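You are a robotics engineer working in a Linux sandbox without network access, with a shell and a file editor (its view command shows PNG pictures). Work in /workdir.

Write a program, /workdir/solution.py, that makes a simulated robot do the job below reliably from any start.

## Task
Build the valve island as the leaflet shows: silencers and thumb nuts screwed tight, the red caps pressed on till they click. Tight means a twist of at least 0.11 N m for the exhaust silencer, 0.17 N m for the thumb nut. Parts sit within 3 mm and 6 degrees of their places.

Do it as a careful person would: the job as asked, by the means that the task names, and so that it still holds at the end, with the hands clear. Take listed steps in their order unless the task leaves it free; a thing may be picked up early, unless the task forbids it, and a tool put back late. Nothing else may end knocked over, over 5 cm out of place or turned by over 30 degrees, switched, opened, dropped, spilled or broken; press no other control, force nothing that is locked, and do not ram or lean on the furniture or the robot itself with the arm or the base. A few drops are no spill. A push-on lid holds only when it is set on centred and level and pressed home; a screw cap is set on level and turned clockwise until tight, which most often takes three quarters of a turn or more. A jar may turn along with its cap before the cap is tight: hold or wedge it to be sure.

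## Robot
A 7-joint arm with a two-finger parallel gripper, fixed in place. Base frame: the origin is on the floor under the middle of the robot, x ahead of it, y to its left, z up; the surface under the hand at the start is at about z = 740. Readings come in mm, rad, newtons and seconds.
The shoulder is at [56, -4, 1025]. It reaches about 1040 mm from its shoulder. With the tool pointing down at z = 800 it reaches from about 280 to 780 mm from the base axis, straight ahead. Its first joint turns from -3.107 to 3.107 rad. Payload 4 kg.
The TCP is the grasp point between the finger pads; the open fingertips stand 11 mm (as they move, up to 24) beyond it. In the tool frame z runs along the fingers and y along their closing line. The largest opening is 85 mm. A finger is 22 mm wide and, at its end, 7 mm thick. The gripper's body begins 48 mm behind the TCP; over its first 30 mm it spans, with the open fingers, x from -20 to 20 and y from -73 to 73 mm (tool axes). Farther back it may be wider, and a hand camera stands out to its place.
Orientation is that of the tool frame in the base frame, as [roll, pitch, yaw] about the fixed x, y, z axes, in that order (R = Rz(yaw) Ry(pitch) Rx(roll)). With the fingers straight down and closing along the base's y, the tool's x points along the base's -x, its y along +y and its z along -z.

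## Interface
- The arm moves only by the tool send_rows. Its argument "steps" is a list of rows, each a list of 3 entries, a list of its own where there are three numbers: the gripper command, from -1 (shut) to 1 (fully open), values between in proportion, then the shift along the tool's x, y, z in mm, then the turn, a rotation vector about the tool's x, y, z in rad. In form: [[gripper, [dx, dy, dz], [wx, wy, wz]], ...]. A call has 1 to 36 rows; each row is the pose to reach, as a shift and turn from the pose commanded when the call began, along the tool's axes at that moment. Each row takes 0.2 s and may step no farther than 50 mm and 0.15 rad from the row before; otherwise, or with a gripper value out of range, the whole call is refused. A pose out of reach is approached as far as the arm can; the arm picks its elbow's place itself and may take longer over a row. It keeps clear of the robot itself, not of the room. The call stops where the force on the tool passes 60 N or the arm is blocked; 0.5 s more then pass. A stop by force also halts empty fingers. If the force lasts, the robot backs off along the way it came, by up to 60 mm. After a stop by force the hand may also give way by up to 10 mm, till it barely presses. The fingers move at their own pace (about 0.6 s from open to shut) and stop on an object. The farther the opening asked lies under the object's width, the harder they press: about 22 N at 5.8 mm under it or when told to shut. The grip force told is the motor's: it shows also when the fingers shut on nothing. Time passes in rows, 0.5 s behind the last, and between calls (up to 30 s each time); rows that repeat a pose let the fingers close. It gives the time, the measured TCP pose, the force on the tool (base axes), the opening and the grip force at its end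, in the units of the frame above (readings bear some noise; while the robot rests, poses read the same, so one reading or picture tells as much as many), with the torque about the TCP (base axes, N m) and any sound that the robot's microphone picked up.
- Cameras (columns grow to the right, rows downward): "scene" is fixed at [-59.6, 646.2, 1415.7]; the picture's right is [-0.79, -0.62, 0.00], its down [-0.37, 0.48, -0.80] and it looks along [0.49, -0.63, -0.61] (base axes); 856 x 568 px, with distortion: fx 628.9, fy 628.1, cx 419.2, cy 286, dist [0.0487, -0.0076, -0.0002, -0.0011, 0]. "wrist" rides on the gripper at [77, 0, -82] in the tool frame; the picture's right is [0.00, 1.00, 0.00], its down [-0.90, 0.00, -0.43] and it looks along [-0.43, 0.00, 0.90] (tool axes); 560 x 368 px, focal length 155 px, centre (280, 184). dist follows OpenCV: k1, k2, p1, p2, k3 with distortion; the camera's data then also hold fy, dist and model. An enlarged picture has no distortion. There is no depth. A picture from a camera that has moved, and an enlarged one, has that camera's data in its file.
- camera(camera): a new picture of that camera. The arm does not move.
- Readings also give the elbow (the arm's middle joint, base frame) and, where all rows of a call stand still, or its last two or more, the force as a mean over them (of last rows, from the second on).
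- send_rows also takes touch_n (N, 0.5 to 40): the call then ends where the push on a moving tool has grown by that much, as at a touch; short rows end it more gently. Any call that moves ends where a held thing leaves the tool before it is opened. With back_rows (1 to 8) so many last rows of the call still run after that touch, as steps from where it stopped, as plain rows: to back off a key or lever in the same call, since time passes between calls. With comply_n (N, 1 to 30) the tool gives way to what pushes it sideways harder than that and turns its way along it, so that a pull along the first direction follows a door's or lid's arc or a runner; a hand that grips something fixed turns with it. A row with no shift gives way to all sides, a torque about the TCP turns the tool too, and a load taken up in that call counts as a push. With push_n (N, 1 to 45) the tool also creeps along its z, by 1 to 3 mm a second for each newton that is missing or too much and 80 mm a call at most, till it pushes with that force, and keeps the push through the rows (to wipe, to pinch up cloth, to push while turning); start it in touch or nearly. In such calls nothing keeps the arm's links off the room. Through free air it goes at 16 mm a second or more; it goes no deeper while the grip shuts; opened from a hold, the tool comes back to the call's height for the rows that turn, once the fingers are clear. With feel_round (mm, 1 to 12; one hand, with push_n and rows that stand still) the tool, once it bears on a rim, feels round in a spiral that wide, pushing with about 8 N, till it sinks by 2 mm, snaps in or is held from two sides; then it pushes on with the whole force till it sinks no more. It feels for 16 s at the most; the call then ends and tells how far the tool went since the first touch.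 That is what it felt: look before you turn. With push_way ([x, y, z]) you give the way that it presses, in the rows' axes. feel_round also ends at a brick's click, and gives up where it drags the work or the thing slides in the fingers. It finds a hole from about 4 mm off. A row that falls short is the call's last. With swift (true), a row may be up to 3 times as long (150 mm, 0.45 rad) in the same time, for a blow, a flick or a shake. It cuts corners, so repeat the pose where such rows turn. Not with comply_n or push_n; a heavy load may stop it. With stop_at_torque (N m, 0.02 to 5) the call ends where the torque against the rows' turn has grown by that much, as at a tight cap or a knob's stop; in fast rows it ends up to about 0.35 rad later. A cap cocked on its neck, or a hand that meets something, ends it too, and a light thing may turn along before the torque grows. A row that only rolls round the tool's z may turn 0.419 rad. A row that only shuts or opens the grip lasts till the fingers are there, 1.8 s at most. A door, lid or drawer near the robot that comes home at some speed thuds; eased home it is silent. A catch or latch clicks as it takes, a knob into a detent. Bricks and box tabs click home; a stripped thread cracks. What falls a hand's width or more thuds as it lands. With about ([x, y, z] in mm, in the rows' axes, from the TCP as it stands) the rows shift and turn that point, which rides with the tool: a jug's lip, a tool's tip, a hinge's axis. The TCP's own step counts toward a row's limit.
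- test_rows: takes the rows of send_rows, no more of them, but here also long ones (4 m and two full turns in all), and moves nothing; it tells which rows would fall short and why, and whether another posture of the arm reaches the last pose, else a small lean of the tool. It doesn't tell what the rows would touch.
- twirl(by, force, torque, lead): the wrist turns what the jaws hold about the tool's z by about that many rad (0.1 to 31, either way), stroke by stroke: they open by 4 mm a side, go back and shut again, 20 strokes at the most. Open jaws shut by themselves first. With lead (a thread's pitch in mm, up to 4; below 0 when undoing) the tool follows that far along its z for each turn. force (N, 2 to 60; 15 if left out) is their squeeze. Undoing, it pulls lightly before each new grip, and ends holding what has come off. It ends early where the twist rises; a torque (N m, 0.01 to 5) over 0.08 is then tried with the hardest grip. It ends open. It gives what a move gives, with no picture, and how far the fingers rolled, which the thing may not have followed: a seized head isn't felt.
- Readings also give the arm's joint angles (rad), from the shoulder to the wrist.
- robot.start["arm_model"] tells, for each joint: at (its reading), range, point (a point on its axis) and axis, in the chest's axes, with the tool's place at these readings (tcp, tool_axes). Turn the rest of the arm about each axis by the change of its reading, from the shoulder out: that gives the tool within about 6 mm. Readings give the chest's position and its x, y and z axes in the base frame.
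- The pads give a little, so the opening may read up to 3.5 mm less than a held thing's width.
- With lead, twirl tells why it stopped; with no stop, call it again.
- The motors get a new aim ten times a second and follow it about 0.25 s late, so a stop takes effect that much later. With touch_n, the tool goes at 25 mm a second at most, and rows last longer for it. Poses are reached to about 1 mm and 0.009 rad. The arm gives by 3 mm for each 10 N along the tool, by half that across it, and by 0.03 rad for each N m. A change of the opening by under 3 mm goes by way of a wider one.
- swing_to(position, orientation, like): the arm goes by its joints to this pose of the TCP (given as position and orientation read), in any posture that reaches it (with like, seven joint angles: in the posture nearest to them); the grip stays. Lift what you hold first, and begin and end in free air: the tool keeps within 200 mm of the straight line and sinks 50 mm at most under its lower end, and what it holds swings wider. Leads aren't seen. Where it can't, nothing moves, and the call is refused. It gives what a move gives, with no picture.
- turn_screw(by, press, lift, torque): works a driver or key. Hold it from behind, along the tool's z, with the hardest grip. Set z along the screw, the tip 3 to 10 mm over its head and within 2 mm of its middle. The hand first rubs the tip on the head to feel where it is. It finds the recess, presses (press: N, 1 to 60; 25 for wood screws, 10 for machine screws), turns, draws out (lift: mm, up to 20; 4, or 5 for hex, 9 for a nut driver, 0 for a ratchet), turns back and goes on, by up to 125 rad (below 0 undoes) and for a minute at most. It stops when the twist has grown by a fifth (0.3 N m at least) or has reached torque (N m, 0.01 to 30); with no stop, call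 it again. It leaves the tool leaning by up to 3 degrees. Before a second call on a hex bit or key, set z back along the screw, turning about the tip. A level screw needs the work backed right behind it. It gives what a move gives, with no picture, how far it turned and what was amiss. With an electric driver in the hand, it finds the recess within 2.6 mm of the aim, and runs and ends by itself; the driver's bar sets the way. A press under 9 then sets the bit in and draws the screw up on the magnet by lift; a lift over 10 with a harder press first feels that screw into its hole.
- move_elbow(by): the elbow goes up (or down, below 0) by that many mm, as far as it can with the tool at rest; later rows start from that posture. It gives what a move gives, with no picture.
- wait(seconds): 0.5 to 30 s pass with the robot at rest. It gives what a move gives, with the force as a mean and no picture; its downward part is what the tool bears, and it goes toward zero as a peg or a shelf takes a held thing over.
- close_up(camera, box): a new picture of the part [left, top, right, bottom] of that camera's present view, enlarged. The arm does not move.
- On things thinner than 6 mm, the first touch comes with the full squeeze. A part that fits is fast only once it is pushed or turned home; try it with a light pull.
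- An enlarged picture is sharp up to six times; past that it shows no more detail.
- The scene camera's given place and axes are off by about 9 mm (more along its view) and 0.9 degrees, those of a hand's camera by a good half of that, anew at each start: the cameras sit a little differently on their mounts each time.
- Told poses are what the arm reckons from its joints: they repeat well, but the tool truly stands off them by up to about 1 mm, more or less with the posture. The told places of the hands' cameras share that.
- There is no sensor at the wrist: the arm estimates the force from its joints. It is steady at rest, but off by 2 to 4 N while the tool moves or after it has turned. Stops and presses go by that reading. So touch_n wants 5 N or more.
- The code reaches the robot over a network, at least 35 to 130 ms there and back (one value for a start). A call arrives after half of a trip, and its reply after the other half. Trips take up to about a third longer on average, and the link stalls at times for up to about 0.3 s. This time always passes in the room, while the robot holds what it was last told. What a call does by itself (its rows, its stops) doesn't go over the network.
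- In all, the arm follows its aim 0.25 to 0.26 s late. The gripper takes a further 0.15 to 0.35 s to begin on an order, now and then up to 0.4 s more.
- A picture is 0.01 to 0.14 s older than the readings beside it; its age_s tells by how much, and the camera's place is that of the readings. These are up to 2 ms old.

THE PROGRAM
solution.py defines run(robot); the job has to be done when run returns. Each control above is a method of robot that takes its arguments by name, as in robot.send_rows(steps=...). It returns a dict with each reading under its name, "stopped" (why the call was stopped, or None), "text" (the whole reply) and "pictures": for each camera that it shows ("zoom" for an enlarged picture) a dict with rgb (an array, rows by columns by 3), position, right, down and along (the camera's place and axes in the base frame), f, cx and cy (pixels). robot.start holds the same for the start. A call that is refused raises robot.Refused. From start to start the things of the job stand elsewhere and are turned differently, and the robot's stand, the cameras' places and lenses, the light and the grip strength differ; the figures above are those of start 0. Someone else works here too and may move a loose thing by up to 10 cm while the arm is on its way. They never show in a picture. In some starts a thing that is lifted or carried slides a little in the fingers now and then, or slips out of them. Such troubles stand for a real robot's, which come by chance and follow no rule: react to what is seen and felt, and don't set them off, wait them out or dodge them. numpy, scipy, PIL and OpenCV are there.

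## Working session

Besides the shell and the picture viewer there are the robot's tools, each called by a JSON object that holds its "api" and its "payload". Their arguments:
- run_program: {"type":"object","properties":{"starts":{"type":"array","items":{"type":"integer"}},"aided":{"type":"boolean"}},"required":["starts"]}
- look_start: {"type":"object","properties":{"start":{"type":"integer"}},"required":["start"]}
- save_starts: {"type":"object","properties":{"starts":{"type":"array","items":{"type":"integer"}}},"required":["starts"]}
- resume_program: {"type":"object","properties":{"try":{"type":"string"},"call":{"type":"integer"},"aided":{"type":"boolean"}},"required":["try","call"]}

Start 0 reads:
clock: 0.0
position: [347.7, -300.9, 1068.7]
orientation: [3.141, 0.0, -3.14]
contact_force: [0.0, 0.0, 0.0]
moment: [0.0, 0.0, 0.0]
finger_gap: 85.1
finger_force: 0.2
joint angles: [-0.803, 0.257, 0.01, 1.485, -0.003, 1.4, -2.327]
elbow: [129.9, -80.0, 1432.0]
chest position: [0.2, -0.1, 1024.7]
chest axes: [[1.0, 0.0, 0.0], [0.0, 1.0, 0.0], [0.0, 0.0, 1.0]]
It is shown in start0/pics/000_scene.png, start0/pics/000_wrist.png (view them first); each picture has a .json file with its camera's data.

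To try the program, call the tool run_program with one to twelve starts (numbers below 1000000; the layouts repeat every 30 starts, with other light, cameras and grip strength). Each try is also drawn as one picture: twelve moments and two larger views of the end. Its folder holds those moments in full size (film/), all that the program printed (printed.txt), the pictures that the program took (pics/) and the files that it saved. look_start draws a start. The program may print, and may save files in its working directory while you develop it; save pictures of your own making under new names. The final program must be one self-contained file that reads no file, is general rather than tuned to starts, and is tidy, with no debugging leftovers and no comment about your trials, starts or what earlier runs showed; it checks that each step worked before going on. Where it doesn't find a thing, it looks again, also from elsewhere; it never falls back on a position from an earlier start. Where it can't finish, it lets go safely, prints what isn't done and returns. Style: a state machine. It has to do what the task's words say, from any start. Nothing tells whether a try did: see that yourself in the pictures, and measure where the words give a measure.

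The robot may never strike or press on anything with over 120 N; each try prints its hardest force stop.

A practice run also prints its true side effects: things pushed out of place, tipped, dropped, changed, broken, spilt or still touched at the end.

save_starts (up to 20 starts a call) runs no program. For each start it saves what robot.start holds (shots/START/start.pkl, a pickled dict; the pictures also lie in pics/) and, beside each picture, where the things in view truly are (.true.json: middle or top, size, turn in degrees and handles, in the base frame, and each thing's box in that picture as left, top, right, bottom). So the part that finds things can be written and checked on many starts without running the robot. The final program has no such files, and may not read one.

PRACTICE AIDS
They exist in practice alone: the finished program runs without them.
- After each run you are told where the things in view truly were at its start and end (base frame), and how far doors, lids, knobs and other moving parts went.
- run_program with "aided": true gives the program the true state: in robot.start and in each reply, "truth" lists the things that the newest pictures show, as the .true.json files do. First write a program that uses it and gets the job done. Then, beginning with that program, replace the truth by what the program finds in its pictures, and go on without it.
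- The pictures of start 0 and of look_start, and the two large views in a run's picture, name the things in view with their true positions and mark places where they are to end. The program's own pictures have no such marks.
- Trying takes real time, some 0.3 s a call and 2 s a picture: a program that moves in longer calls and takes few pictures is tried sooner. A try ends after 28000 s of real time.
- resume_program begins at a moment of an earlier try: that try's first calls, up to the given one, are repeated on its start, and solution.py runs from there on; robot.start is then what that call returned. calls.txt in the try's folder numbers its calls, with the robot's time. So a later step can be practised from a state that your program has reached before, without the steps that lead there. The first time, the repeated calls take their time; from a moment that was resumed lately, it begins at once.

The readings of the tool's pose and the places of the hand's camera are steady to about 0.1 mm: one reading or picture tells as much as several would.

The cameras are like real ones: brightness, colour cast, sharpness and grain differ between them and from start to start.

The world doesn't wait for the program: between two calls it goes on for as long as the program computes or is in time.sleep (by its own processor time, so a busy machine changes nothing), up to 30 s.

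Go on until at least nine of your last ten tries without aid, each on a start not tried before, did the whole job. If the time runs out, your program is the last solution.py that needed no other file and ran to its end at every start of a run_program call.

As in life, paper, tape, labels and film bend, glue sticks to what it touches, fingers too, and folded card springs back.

```bash
cd /workdir; ls -laR . | head -50; cat start0/pics/*.json; nproc; python3 -V
```

```text
.:
total 16
drwxr-xr-x  4 agent agent 4096 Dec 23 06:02 .
drwxr-xr-x 22 root  root  4096 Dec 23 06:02 ..
drwxr-xr-x  2 agent agent 4096 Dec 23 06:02 pics
drwxr-xr-x  3 agent agent 4096 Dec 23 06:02 start0

./pics:
total 8
drwxr-xr-x 2 agent agent 4096 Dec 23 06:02 .
drwxr-xr-x 4 agent agent 4096 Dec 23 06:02 ..

./start0:
total 12
drwxr-xr-x 3 agent agent 4096 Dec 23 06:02 .
drwxr-xr-x 4 agent agent 4096 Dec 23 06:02 ..
drwxr-xr-x 2 agent agent 4096 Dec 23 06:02 pics

./start0/pics:
total 1032
drwxr-xr-x 2 agent agent   4096 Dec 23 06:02 .
drwxr-xr-x 3 agent agent   4096 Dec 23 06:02 ..
-rw-r--r-- 1 agent agent    276 Jan  1  1970 000_scene.json
-rw-r--r-- 1 agent agent 750442 Jan  1  1970 000_scene.png
-rw-r--r-- 1 agent agent    193 Jan  1  1970 000_wrist.json
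-rw-r--r-- 1 agent agent 286717 Jan  1  1970 000_wrist.png
{"position": [-59.6, 646.2, 1415.7], "right": [-0.7857, -0.6186, 0.0], "down": [-0.3744, 0.4756, -0.796], "along": [0.4924, -0.6255, -0.6053], "f": 628.9, "cx": 419.2, "cy": 286.0, "fy": 628.1, "dist": [0.0487, -0.0076, -0.0002, -0.0011, 0], "model": "radial", "age_s": 0.074}{"position": [271.4, -301.0, 1149.6], "right": [-0.0018, 1.0, 0.0011], "down": [0.9025, 0.0012, 0.4306], "along": [0.4306, 0.0018, -0.9025], "f": 155.1, "cx": 280.0, "cy": 184.0, "age_s": 0.03}2
Python 3.13.15
```

View /workdir/start0/pics/000_scene.png

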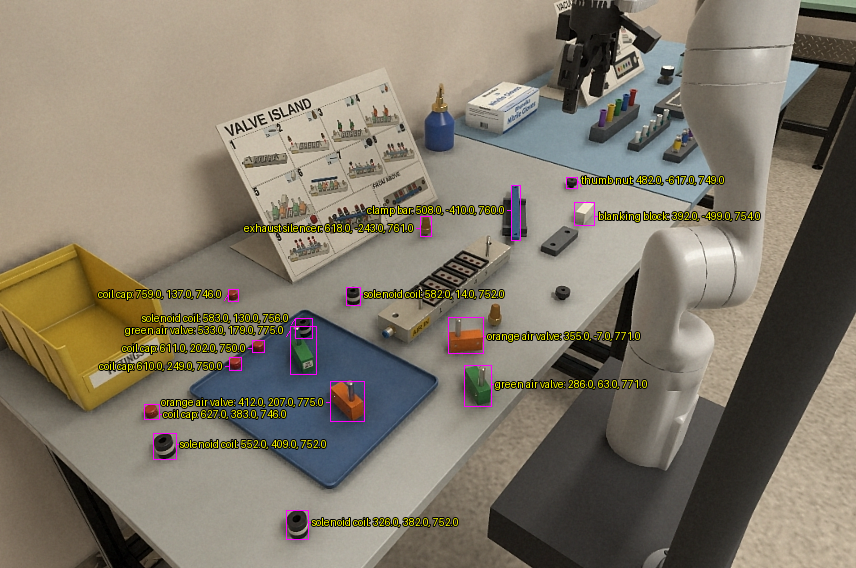

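View /workdir/start0/pics/000_wrist.png

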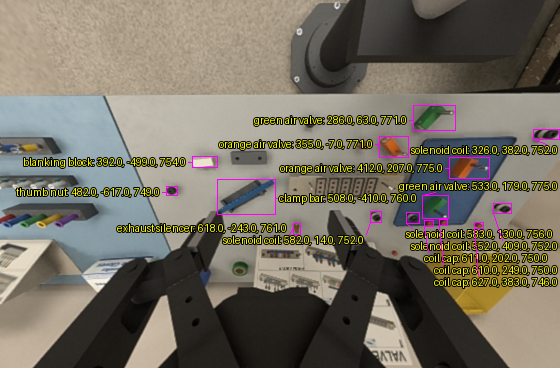

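{"api": "save_starts", "payload": {"starts": [0,1,2,3,4,5,6,7,8,9,10,11,12,13,14,15,16,17,18,19]}}

```text
shots/0: start.pkl, pics/000_scene.true.json, pics/000_wrist.true.json
shots/1: start.pkl, pics/000_scene.true.json, pics/000_wrist.true.json
shots/2: start.pkl, pics/000_scene.true.json, pics/000_wrist.true.json
shots/3: start.pkl, pics/000_scene.true.json, pics/000_wrist.true.json
shots/4: start.pkl, pics/000_scene.true.json, pics/000_wrist.true.json
shots/5: start.pkl, pics/000_scene.true.json, pics/000_wrist.true.json
shots/6: start.pkl, pics/000_scene.true.json, pics/000_wrist.true.json
shots/7: start.pkl, pics/000_scene.true.json, pics/000_wrist.true.json
shots/8: start.pkl, pics/000_scene.true.json, pics/000_wrist.true.json
shots/9: start.pkl, pics/000_scene.true.json, pics/000_wrist.true.json
shots/10: start.pkl, pics/000_scene.true.json, pics/000_wrist.true.json
shots/11: start.pkl, pics/000_scene.true.json, pics/000_wrist.true.json
shots/12: start.pkl, pics/000_scene.true.json, pics/000_wrist.true.json
shots/13: start.pkl, pics/000_scene.true.json, pics/000_wrist.true.json
shots/14: start.pkl, pics/000_scene.true.json, pics/000_wrist.true.json
shots/15: start.pkl, pics/000_scene.true.json, pics/000_wrist.true.json
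shots/16: start.pkl, pics/000_scene.true.json, pics/000_wrist.true.json
shots/17: start.pkl, pics/000_scene.true.json, pics/000_wrist.true.json
shots/18: start.pkl, pics/000_scene.true.json, pics/000_wrist.true.json
shots/19: start.pkl, pics/000_scene.true.json, pics/000_wrist.true.json
```

```bash
cd /workdir; cat > solution.py <<'EOF'
import numpy as np
def run(robot):
    print({k:v for k,v in robot.start.items() if k not in('pictures',)})
    r = robot.close_up(camera="scene", box=[210,60,450,290])
    print(r['text'])
    for box in ([215,110,335,200],[300,80,420,170],[250,170,370,260],[330,130,450,220],[270,210,390,300],[370,225,520,345],[480,170,620,310]):
        r = robot.close_up(camera="scene", box=box)
    print({k:(v if k!='rgb' else v.shape) for k,v in r['pictures']['zoom'].items()})
EOF
```

```text
(no output)
```

{"api": "run_program", "payload": {"starts": [0], "aided": true}}

```text
start 0: the program ran to its end; ended at 1 s after 8 calls; force stops 0; side effects: none; picture: runs/002_start0/film.png
truly, at the start (base frame, mm): green air valve middle [286.0, 63.0, 771.0], turned 58.0 degrees; solenoid coil middle [583.0, 130.0, 756.0], turned 28.0 degrees; green air valve middle [533.0, 179.0, 775.0], turned -114.0 degrees; solenoid coil middle [552.0, 409.0, 752.0], turned -54.0 degrees; orange air valve middle [412.0, 207.0, 775.0], turned 79.0 degrees; solenoid coil middle [582.0, 14.0, 752.0], turned 86.0 degrees; orange air valve middle [355.0, -7.0, 771.0], turned -43.0 degrees; solenoid coil middle [326.0, 382.0, 752.0], turned -115.0 degrees; blanking block middle [392.0, -499.0, 754.0], turned 6.0 degrees; clamp bar middle [508.0, -410.0, 760.0], turned -59.0 degrees; coil cap middle [611.0, 202.0, 750.0], turned -82.0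 degrees; coil cap middle [610.0, 249.0, 750.0], turned 105.0 degrees; coil cap middle [759.0, 137.0, 746.0], turned 176.0 degrees; coil cap middle [627.0, 383.0, 746.0], turned -83.0 degrees; exhaust silencer middle [618.0, -243.0, 761.0], turned -159.0 degrees; thumb nut middle [482.0, -617.0, 749.0], turned -120.0 degrees
truly, at the end (base frame, mm): green air valve middle [286.0, 63.0, 771.0], turned 58.0 degrees; solenoid coil middle [583.0, 130.0, 756.0], turned 28.0 degrees; green air valve middle [533.0, 179.0, 775.0], turned -114.0 degrees; solenoid coil middle [552.0, 409.0, 752.0], turned -54.0 degrees; orange air valve middle [412.0, 207.0, 775.0], turned 79.0 degrees; solenoid coil middle [582.0, 14.0, 752.0], turned 86.0 degrees; orange air valve middle [355.0, -7.0, 771.0], turned -43.0 degrees; solenoid coil middle [326.0, 382.0, 752.0], turned -115.0 degrees; blanking block middle [392.0, -499.0, 754.0], turned 6.0 degrees; clamp bar middle [508.0, -410.0, 760.0], turned -59.0 degrees; coil cap middle [611.0, 202.0, 750.0], turned -82.0 degrees; coil cap middle [610.0, 249.0, 750.0], turned 105.0 degrees; coil cap middle [759.0, 137.0, 746.0], turned 176.0 degrees; coil cap middle [627.0, 383.0, 746.0], turned -83.0 degrees; exhaust silencer middle [618.0, -243.0, 761.0], turned -159.0 degrees; thumb nut middle [482.0, -617.0, 749.0], turned -120.0 degrees
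[740.0, 765.0]}, {'name': 'orange air valve', 'centre': [355.0, -7.0, 771.0], 'size': [20.0, 52.0, 62.0], 'yaw': -43.0, 'tilt': 0, 'foot_top_z': [740.0, 802.0]}, {'name': 'solenoid coil', 'centre': [326.0, 382.0, 752.0], 'size': [23.0, 23.0, 25.0], 'yaw': -115.0, 'tilt': 0, 'foot_top_z': [740.0, 765.0]}, {'name': 'blanking block', 'centre': [392.0, -499.0, 754.0], 'size': [20.0, 52.0, 28.0], 'yaw': 6.0, 'tilt': 0, 'foot_top_z': [740.0, 768.0]}, {'name': 'clamp bar', 'centre': [508.0, -410.0, 760.0], 'size': [224.0, 16.0, 8.0], 'yaw': -59.0, 'tilt': 0, 'foot_top_z': [756.0, 764.0]}, {'name': 'coil cap', 'centre': [611.0, 202.0, 750.0], 'size': [17.0, 17.0, 13.0], 'yaw': -82.0, 'tilt': 0, 'foot_top_z': [744.0, 757.0]}, {'name': 'coil cap', 'centre': [610.0, 249.0, 750.0], 'size': [17.0, 17.0, 13.0], 'yaw': 105.0, 'tilt': 0, 'foot_top_z': [744.0, 757.0]}, {'name': 'coil cap', 'centre': [759.0, 137.0, 746.0], 'size': [17.0, 17.0, 13.0], 'yaw': 176.0, 'tilt': 0, 'foot_top_z': [740.0, 753.0]}, {'name': 'coil cap', 'centre': [627.0, 383.0, 746.0], 'size': [17.0, 17.0, 13.0], 'yaw': -83.0, 'tilt': 0, 'foot_top_z': [740.0, 753.0]}, {'name': 'exhaust silencer', 'centre': [618.0, -243.0, 761.0], 'size': [22.0, 22.0, 42.0], 'yaw': -159.0, 'tilt': 0, 'foot_top_z': [740.0, 782.0]}, {'name': 'thumb nut', 'centre': [482.0, -617.0, 749.0], 'size': [25.0, 25.0, 18.0], 'yaw': -120.0, 'tilt': 0, 'foot_top_z': [740.0, 758.0]}], 'arm_model': {'at': [-0.80355, 0.25587, 0.01047, 1.48615, -0.00314, 1.4001, -2.32635], 'range': [[-3.05433, 3.05433], [-2.19911, 2.19911], [-3.05433, 3.05433], [0.03491, 2.53073], [-3.05433, 3.05433], [-2.04204, 2.04204], [-3.05433, 3.05433]], 'point': [[60.0, 0.0, -128.4], [56.1, -3.7, 0.0], [88.5, -46.5, 203.5], [130.1, -80.4, 407.0], [275.7, -225.4, 371.5], [347.5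, -301.2, 353.5], [347.6, -301.0, 186.0]], 'axis': [[0.0, 0.0, 1.0], [0.7199, 0.6941, 0.0], [-0.1757, 0.1822, -0.9674], [0.7268, 0.6868, -0.0026], [-0.6764, 0.7165, 0.1703], [0.7272, 0.6864, 0.0004], [0.0, -0.0006, 1.0]], 'slides': [False, False, False, False, False, False, False], 'tcp': [347.6, -300.9, 44.0], 'tool_axes': [[-1.0, -0.0009, 0.0], [-0.0009, 1.0, 0.0006], [0.0, 0.0006, -1.0]]}}
2.48 times; it has an f, cx and cy of its own
{'position': array([ -59.6,  646.2, 1415.7]), 'right': array([-0.7857, -0.6186,  0.    ]), 'down': array([-0.3744,  0.4756, -0.796 ]), 'along': array([ 0.4924, -0.6255, -0.6053]), 'f': 2555.7, 'cx': -101.9, 'cy': 470.9, 'age_s': 0.108, 'rgb': (569, 856, 3)}
```

```bash
cd /workdir; ls -R runs | head -50; cat runs/002_start0/calls.txt; head -c 3000 runs/002_start0/printed.txt; echo; cat shots/0/pics/000_scene.true.json; ls shots/0/pics
```

```text
runs:
002_start0

runs/002_start0:
calls.txt
film
film.png
pics
printed.txt
solution.py

runs/002_start0/film:
00_0s.png
01_0s.png
02_0s.png
03_0s.png
04_0s.png
05_0s.png
06_1s.png
07_1s.png
08_1s.png
09_1s.png
10_1s.png
11_1s.png

runs/002_start0/pics:
000_scene.json
000_scene.png
000_wrist.json
000_wrist.png
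001_zoom.json
001_zoom.png
002_zoom.json
002_zoom.png
003_zoom.json
003_zoom.png
004_zoom.json
004_zoom.png
005_zoom.json
005_zoom.png
006_zoom.json
006_zoom.png
007_zoom.json
007_zoom.png
008_zoom.json
008_zoom.png
1 0.1 s close_up
2 0.1 s close_up
3 0.2 s close_up
4 0.2 s close_up
5 0.3 s close_up
6 0.4 s close_up
7 0.4 s close_up
8 0.5 s close_up
{'stopped': None, 'text': 'clock: 0.0\nposition: [347.7, -300.9, 1068.7]\norientation: [3.141, 0.0, -3.14]\ncontact_force: [0.0, 0.0, 0.0]\nmoment: [0.0, 0.0, 0.0]\nfinger_gap: 85.1\nfinger_force: 0.2\njoint angles: [-0.803, 0.257, 0.01, 1.485, -0.003, 1.4, -2.327]\nelbow: [129.9, -80.0, 1432.0]\nchest position: [0.2, -0.1, 1024.7]\nchest axes: [[1.0, 0.0, 0.0], [0.0, 1.0, 0.0], [0.0, 0.0, 1.0]]', 'clock': 0.0, 'position': [347.7, -300.9, 1068.7], 'orientation': [3.141, 0.0, -3.14], 'contact_force': [0.0, 0.0, 0.0], 'moment': [0.0, 0.0, 0.0], 'finger_gap': 85.1, 'finger_force': 0.2, 'joint angles': [-0.803, 0.257, 0.01, 1.485, -0.003, 1.4, -2.327], 'elbow': [129.9, -80.0, 1432.0], 'chest position': [0.2, -0.1, 1024.7], 'chest axes': [[1.0, 0.0, 0.0], [0.0, 1.0, 0.0], [0.0, 0.0, 1.0]], 'truth': [{'name': 'green air valve', 'centre': [286.0, 63.0, 771.0], 'size': [20.0, 52.0, 62.0], 'yaw': 58.0, 'tilt': 0, 'foot_top_z': [740.0, 802.0]}, {'name': 'solenoid coil', 'centre': [583.0, 130.0, 756.0], 'size': [23.0, 23.0, 25.0], 'yaw': 28.0, 'tilt': 0, 'foot_top_z': [744.0, 769.0]}, {'name': 'green air valve', 'centre': [533.0, 179.0, 775.0], 'size': [20.0, 52.0, 62.0], 'yaw': -114.0, 'tilt': 0, 'foot_top_z': [744.0, 806.0]}, {'name': 'solenoid coil', 'centre': [552.0, 409.0, 752.0], 'size': [23.0, 23.0, 25.0], 'yaw': -54.0, 'tilt': 0, 'foot_top_z': [740.0, 765.0]}, {'name': 'orange air valve', 'centre': [412.0, 207.0, 775.0], 'size':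 [20.0, 52.0, 62.0], 'yaw': 79.0, 'tilt': 0, 'foot_top_z': [744.0, 806.0]}, {'name': 'solenoid coil', 'centre': [582.0, 14.0, 752.0], 'size': [23.0, 23.0, 25.0], 'yaw': 86.0, 'tilt': 0, 'foot_top_z': [740.0, 765.0]}, {'name': 'orange air valve', 'centre': [355.0, -7.0, 771.0], 'size': [20.0, 52.0, 62.0], 'yaw': -43.0, 'tilt': 0, 'foot_top_z': [740.0, 802.0]}, {'name': 'solenoid coil', 'centre': [326.0, 382.0, 752.0], 'size': [23.0, 23.0, 25.0], 'yaw': -115.0, 'tilt': 0, 'foot_top_z': [740.0, 765.0]}, {'name': 'blanking block', 'centre': [392.0, -499.0, 754.0], 'size': [20.0, 52.0, 28.0], 'yaw': 6.0, 'tilt': 0, 'foot_top_z': [740.0, 768.0]}, {'name': 'clamp bar', 'centre': [508.0, -410.0, 760.0], 'size': [224.0, 16.0, 8.0], 'yaw': -59.0, 'tilt': 0, 'foot_top_z': [756.0, 764.0]}, {'name': 'coil cap', 'centre': [611.0, 202.0, 750.0], 'size': [17.0, 17.0, 13.0], 'yaw': -82.0, 'tilt': 0, 'foot_top_z': [744.0, 757.0]}, {'name': 'coil cap', 'centre': [610.0, 249.0, 750.0], 'size': [17.0, 17.0, 13.0], 'yaw': 105.0, 'tilt': 0, 'foot_top_z': [744.0, 757.0]}, {'name': 'coil cap', 'centre': [759.0, 137.0, 746.0], 'size': [17.0, 17.0, 13.0], 'yaw': 176.0, 'tilt': 0, 'foot_top_z': [740.0, 753.0]}, {'name': 'coil cap', 'centre': [627.0, 383.0, 746.0], 'size': [17.0, 17.0, 13.0], 'yaw': -83.0, 'tilt': 0, 'foot_top_z': [740.0, 753.0]}, {'name': 'exhaust silencer', 'centre': [618.0, -243.0, 761.0], 'size': [22.0, 22.0, 42.0], 'yaw': -159.0, 'tilt': 0, 'foot_top_z': [740.0, 782.0]}, {'name': 'thumb nut', 'centre': [482.0, -617.0, 749.0], 'size'
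{"time_s": 0.0, "things": [{"name": "green air valve", "centre": [286.0, 63.0, 771.0], "size": [20.0, 52.0, 62.0], "yaw": 58.0, "tilt": 0, "foot_top_z": [740.0, 802.0], "box": [464, 365, 491, 406]}, {"name": "solenoid coil", "centre": [583.0, 130.0, 756.0], "size": [23.0, 23.0, 25.0], "yaw": 28.0, "tilt": 0, "foot_top_z": [744.0, 769.0], "box": [295, 318, 312, 338]}, {"name": "green air valve", "centre": [533.0, 179.0, 775.0], "size": [20.0, 52.0, 62.0], "yaw": -114.0, "tilt": 0, "foot_top_z": [744.0, 806.0], "box": [290, 326, 316, 374]}, {"name": "solenoid coil", "centre": [552.0, 409.0, 752.0], "size": [23.0, 23.0, 25.0], "yaw": -54.0, "tilt": 0, "foot_top_z": [740.0, 765.0], "box": [153, 433, 176, 459]}, {"name": "orange air valve", "centre": [412.0, 207.0, 775.0], "size": [20.0, 52.0, 62.0], "yaw": 79.0, "tilt": 0, "foot_top_z": [744.0, 806.0], "box": [330, 381, 364, 421]}, {"name": "solenoid coil", "centre": [582.0, 14.0, 752.0], "size": [23.0, 23.0, 25.0], "yaw": 86.0, "tilt": 0, "foot_top_z": [740.0, 765.0], "box": [346, 287, 360, 305]}, {"name": "orange air valve", "centre": [355.0, -7.0, 771.0], "size": [20.0, 52.0, 62.0], "yaw": -43.0, "tilt": 0, "foot_top_z": [740.0, 802.0], "box": [448, 317, 483, 353]}, {"name": "solenoid coil", "centre": [326.0, 382.0, 752.0], "size": [23.0, 23.0, 25.0], "yaw": -115.0, "tilt": 0, "foot_top_z": [740.0, 765.0], "box": [286, 510, 308, 539]}, {"name": "blanking block", "centre": [392.0, -499.0, 754.0], "size": [20.0, 52.0, 28.0], "yaw": 6.0, "tilt": 0, "foot_top_z": [740.0, 768.0], "box": [574, 202, 594, 225]}, {"name": "clamp bar", "centre": [508.0, -410.0, 760.0], "size": [224.0, 16.0, 8.0], "yaw": -59.0, "tilt": 0, "foot_top_z": [756.0, 764.0], "box": [511, 185, 520, 240]}, {"name": "coil cap", "centre": [611.0, 202.0, 750.0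], "size": [17.0, 17.0, 13.0], "yaw": -82.0, "tilt": 0, "foot_top_z": [744.0, 757.0], "box": [252, 340, 264, 352]}, {"name": "coil cap", "centre": [610.0, 249.0, 750.0], "size": [17.0, 17.0, 13.0], "yaw": 105.0, "tilt": 0, "foot_top_z": [744.0, 757.0], "box": [229, 357, 241, 370]}, {"name": "coil cap", "centre": [759.0, 137.0, 746.0], "size": [17.0, 17.0, 13.0], "yaw": 176.0, "tilt": 0, "foot_top_z": [740.0, 753.0], "box": [228, 289, 238, 301]}, {"name": "coil cap", "centre": [627.0, 383.0, 746.0], "size": [17.0, 17.0, 13.0], "yaw": -83.0, "tilt": 0, "foot_top_z": [740.0, 753.0], "box": [144, 404, 159, 419]}, {"name": "exhaust silencer", "centre": [618.0, -243.0, 761.0], "size": [22.0, 22.0, 42.0], "yaw": -159.0, "tilt": 0, "foot_top_z": [740.0, 782.0], "box": [420, 216, 431, 236]}, {"name": "thumb nut", "centre": [482.0, -617.0, 749.0], "size": [25.0, 25.0, 18.0], "yaw": -120.0, "tilt": 0, "foot_top_z": [740.0, 758.0], "box": [566, 177, 577, 188]}]}000_scene.json
000_scene.png
000_scene.true.json
000_wrist.json
000_wrist.png
000_wrist.true.json
```

View /workdir/runs/002_start0/pics/001_zoom.png

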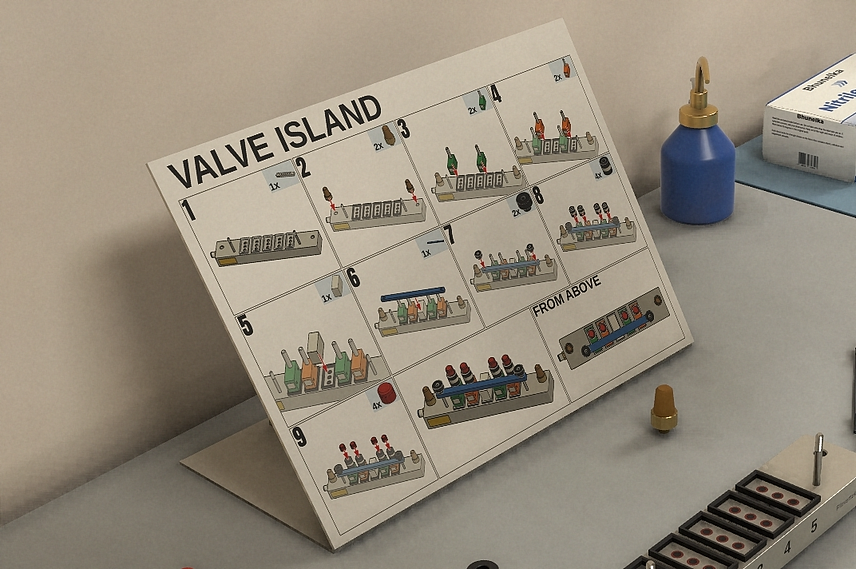

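View /workdir/runs/002_start0/pics/002_zoom.png

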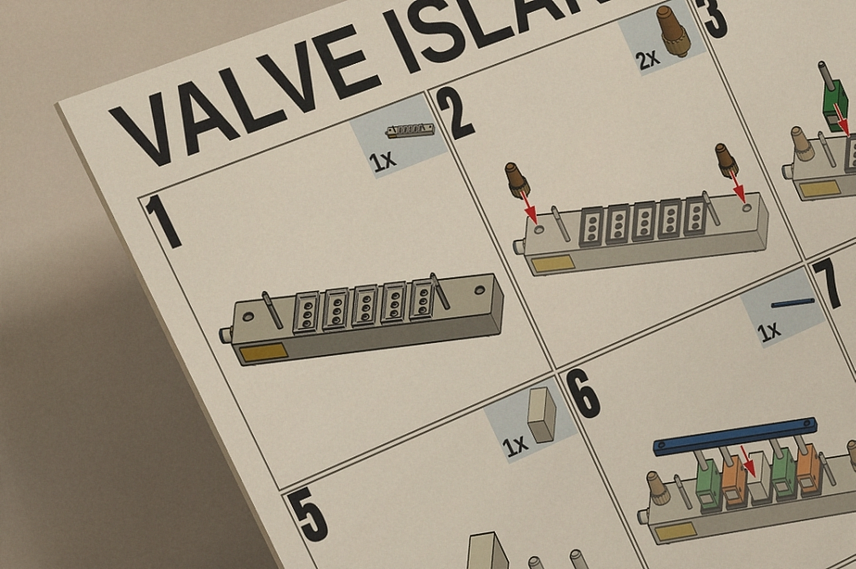

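View /workdir/runs/002_start0/pics/007_zoom.png

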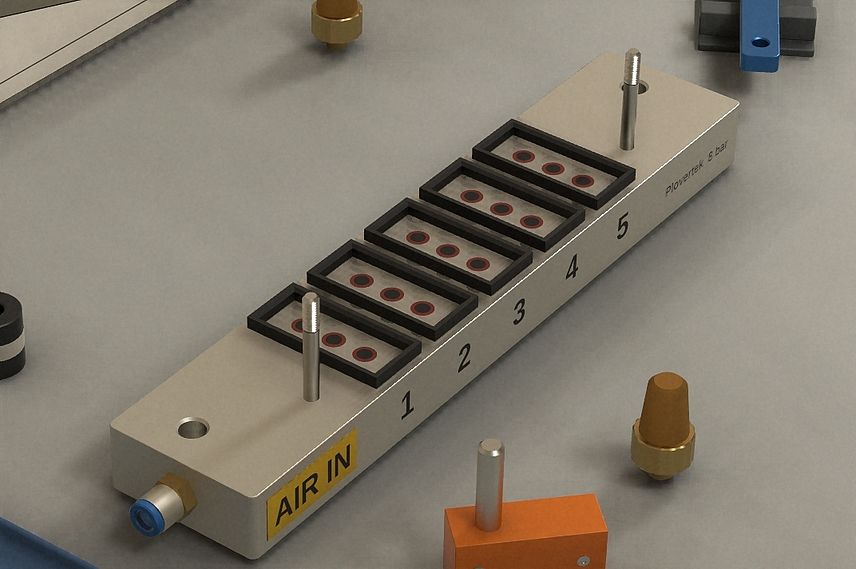

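View /workdir/runs/002_start0/pics/008_zoom.png

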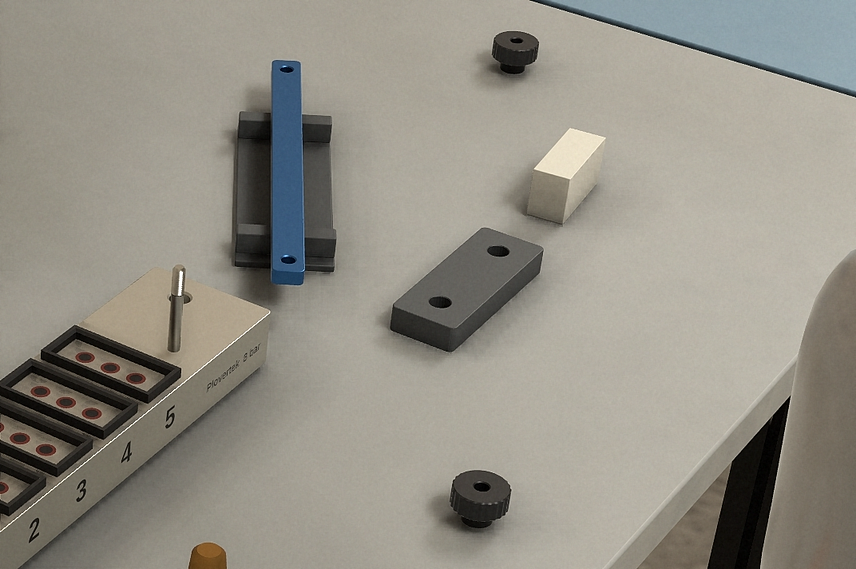

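```bash
cd /workdir; mkdir -p tmp; cat > mont.py <<'EOF'
import sys
from PIL import Image, ImageDraw
def mont(files,out,cols=2,scale=1.0):
    ims=[Image.open(f).convert('RGB') for f in files]
    w=int(max(i.width for i in ims)*scale);h=int(max(i.height for i in ims)*scale)
    rows=(len(ims)+cols-1)//cols
    M=Image.new('RGB',(w*cols,h*rows))
    for k,(i,f) in enumerate(zip(ims,files)):
        i=i.resize((int(i.width*scale),int(i.height*scale)),Image.LANCZOS)
        ImageDraw.Draw(i).text((3,3),f[-40:],fill=(255,255,0))
        M.paste(i,((k%cols)*w,(k//cols)*h))
    M.save(out)
if __name__=='__main__':
    mont(sys.argv[4:],sys.argv[1],int(sys.argv[2]),float(sys.argv[3]))
EOF
python3 mont.py tmp/a.png 2 1 runs/002_start0/pics/00[3-6]_zoom.png
python3 mont.py tmp/b.png 2 1 shots/{1,2,3,4,5,6}/pics/000_scene.png
python3 mont.py tmp/c.png 2 1 shots/{7,8,9,10,11,12}/pics/000_scene.png
python3 mont.py tmp/d.png 2 1 shots/{13,14,15,16,17,18}/pics/000_scene.png
```

```text
(no output)
```

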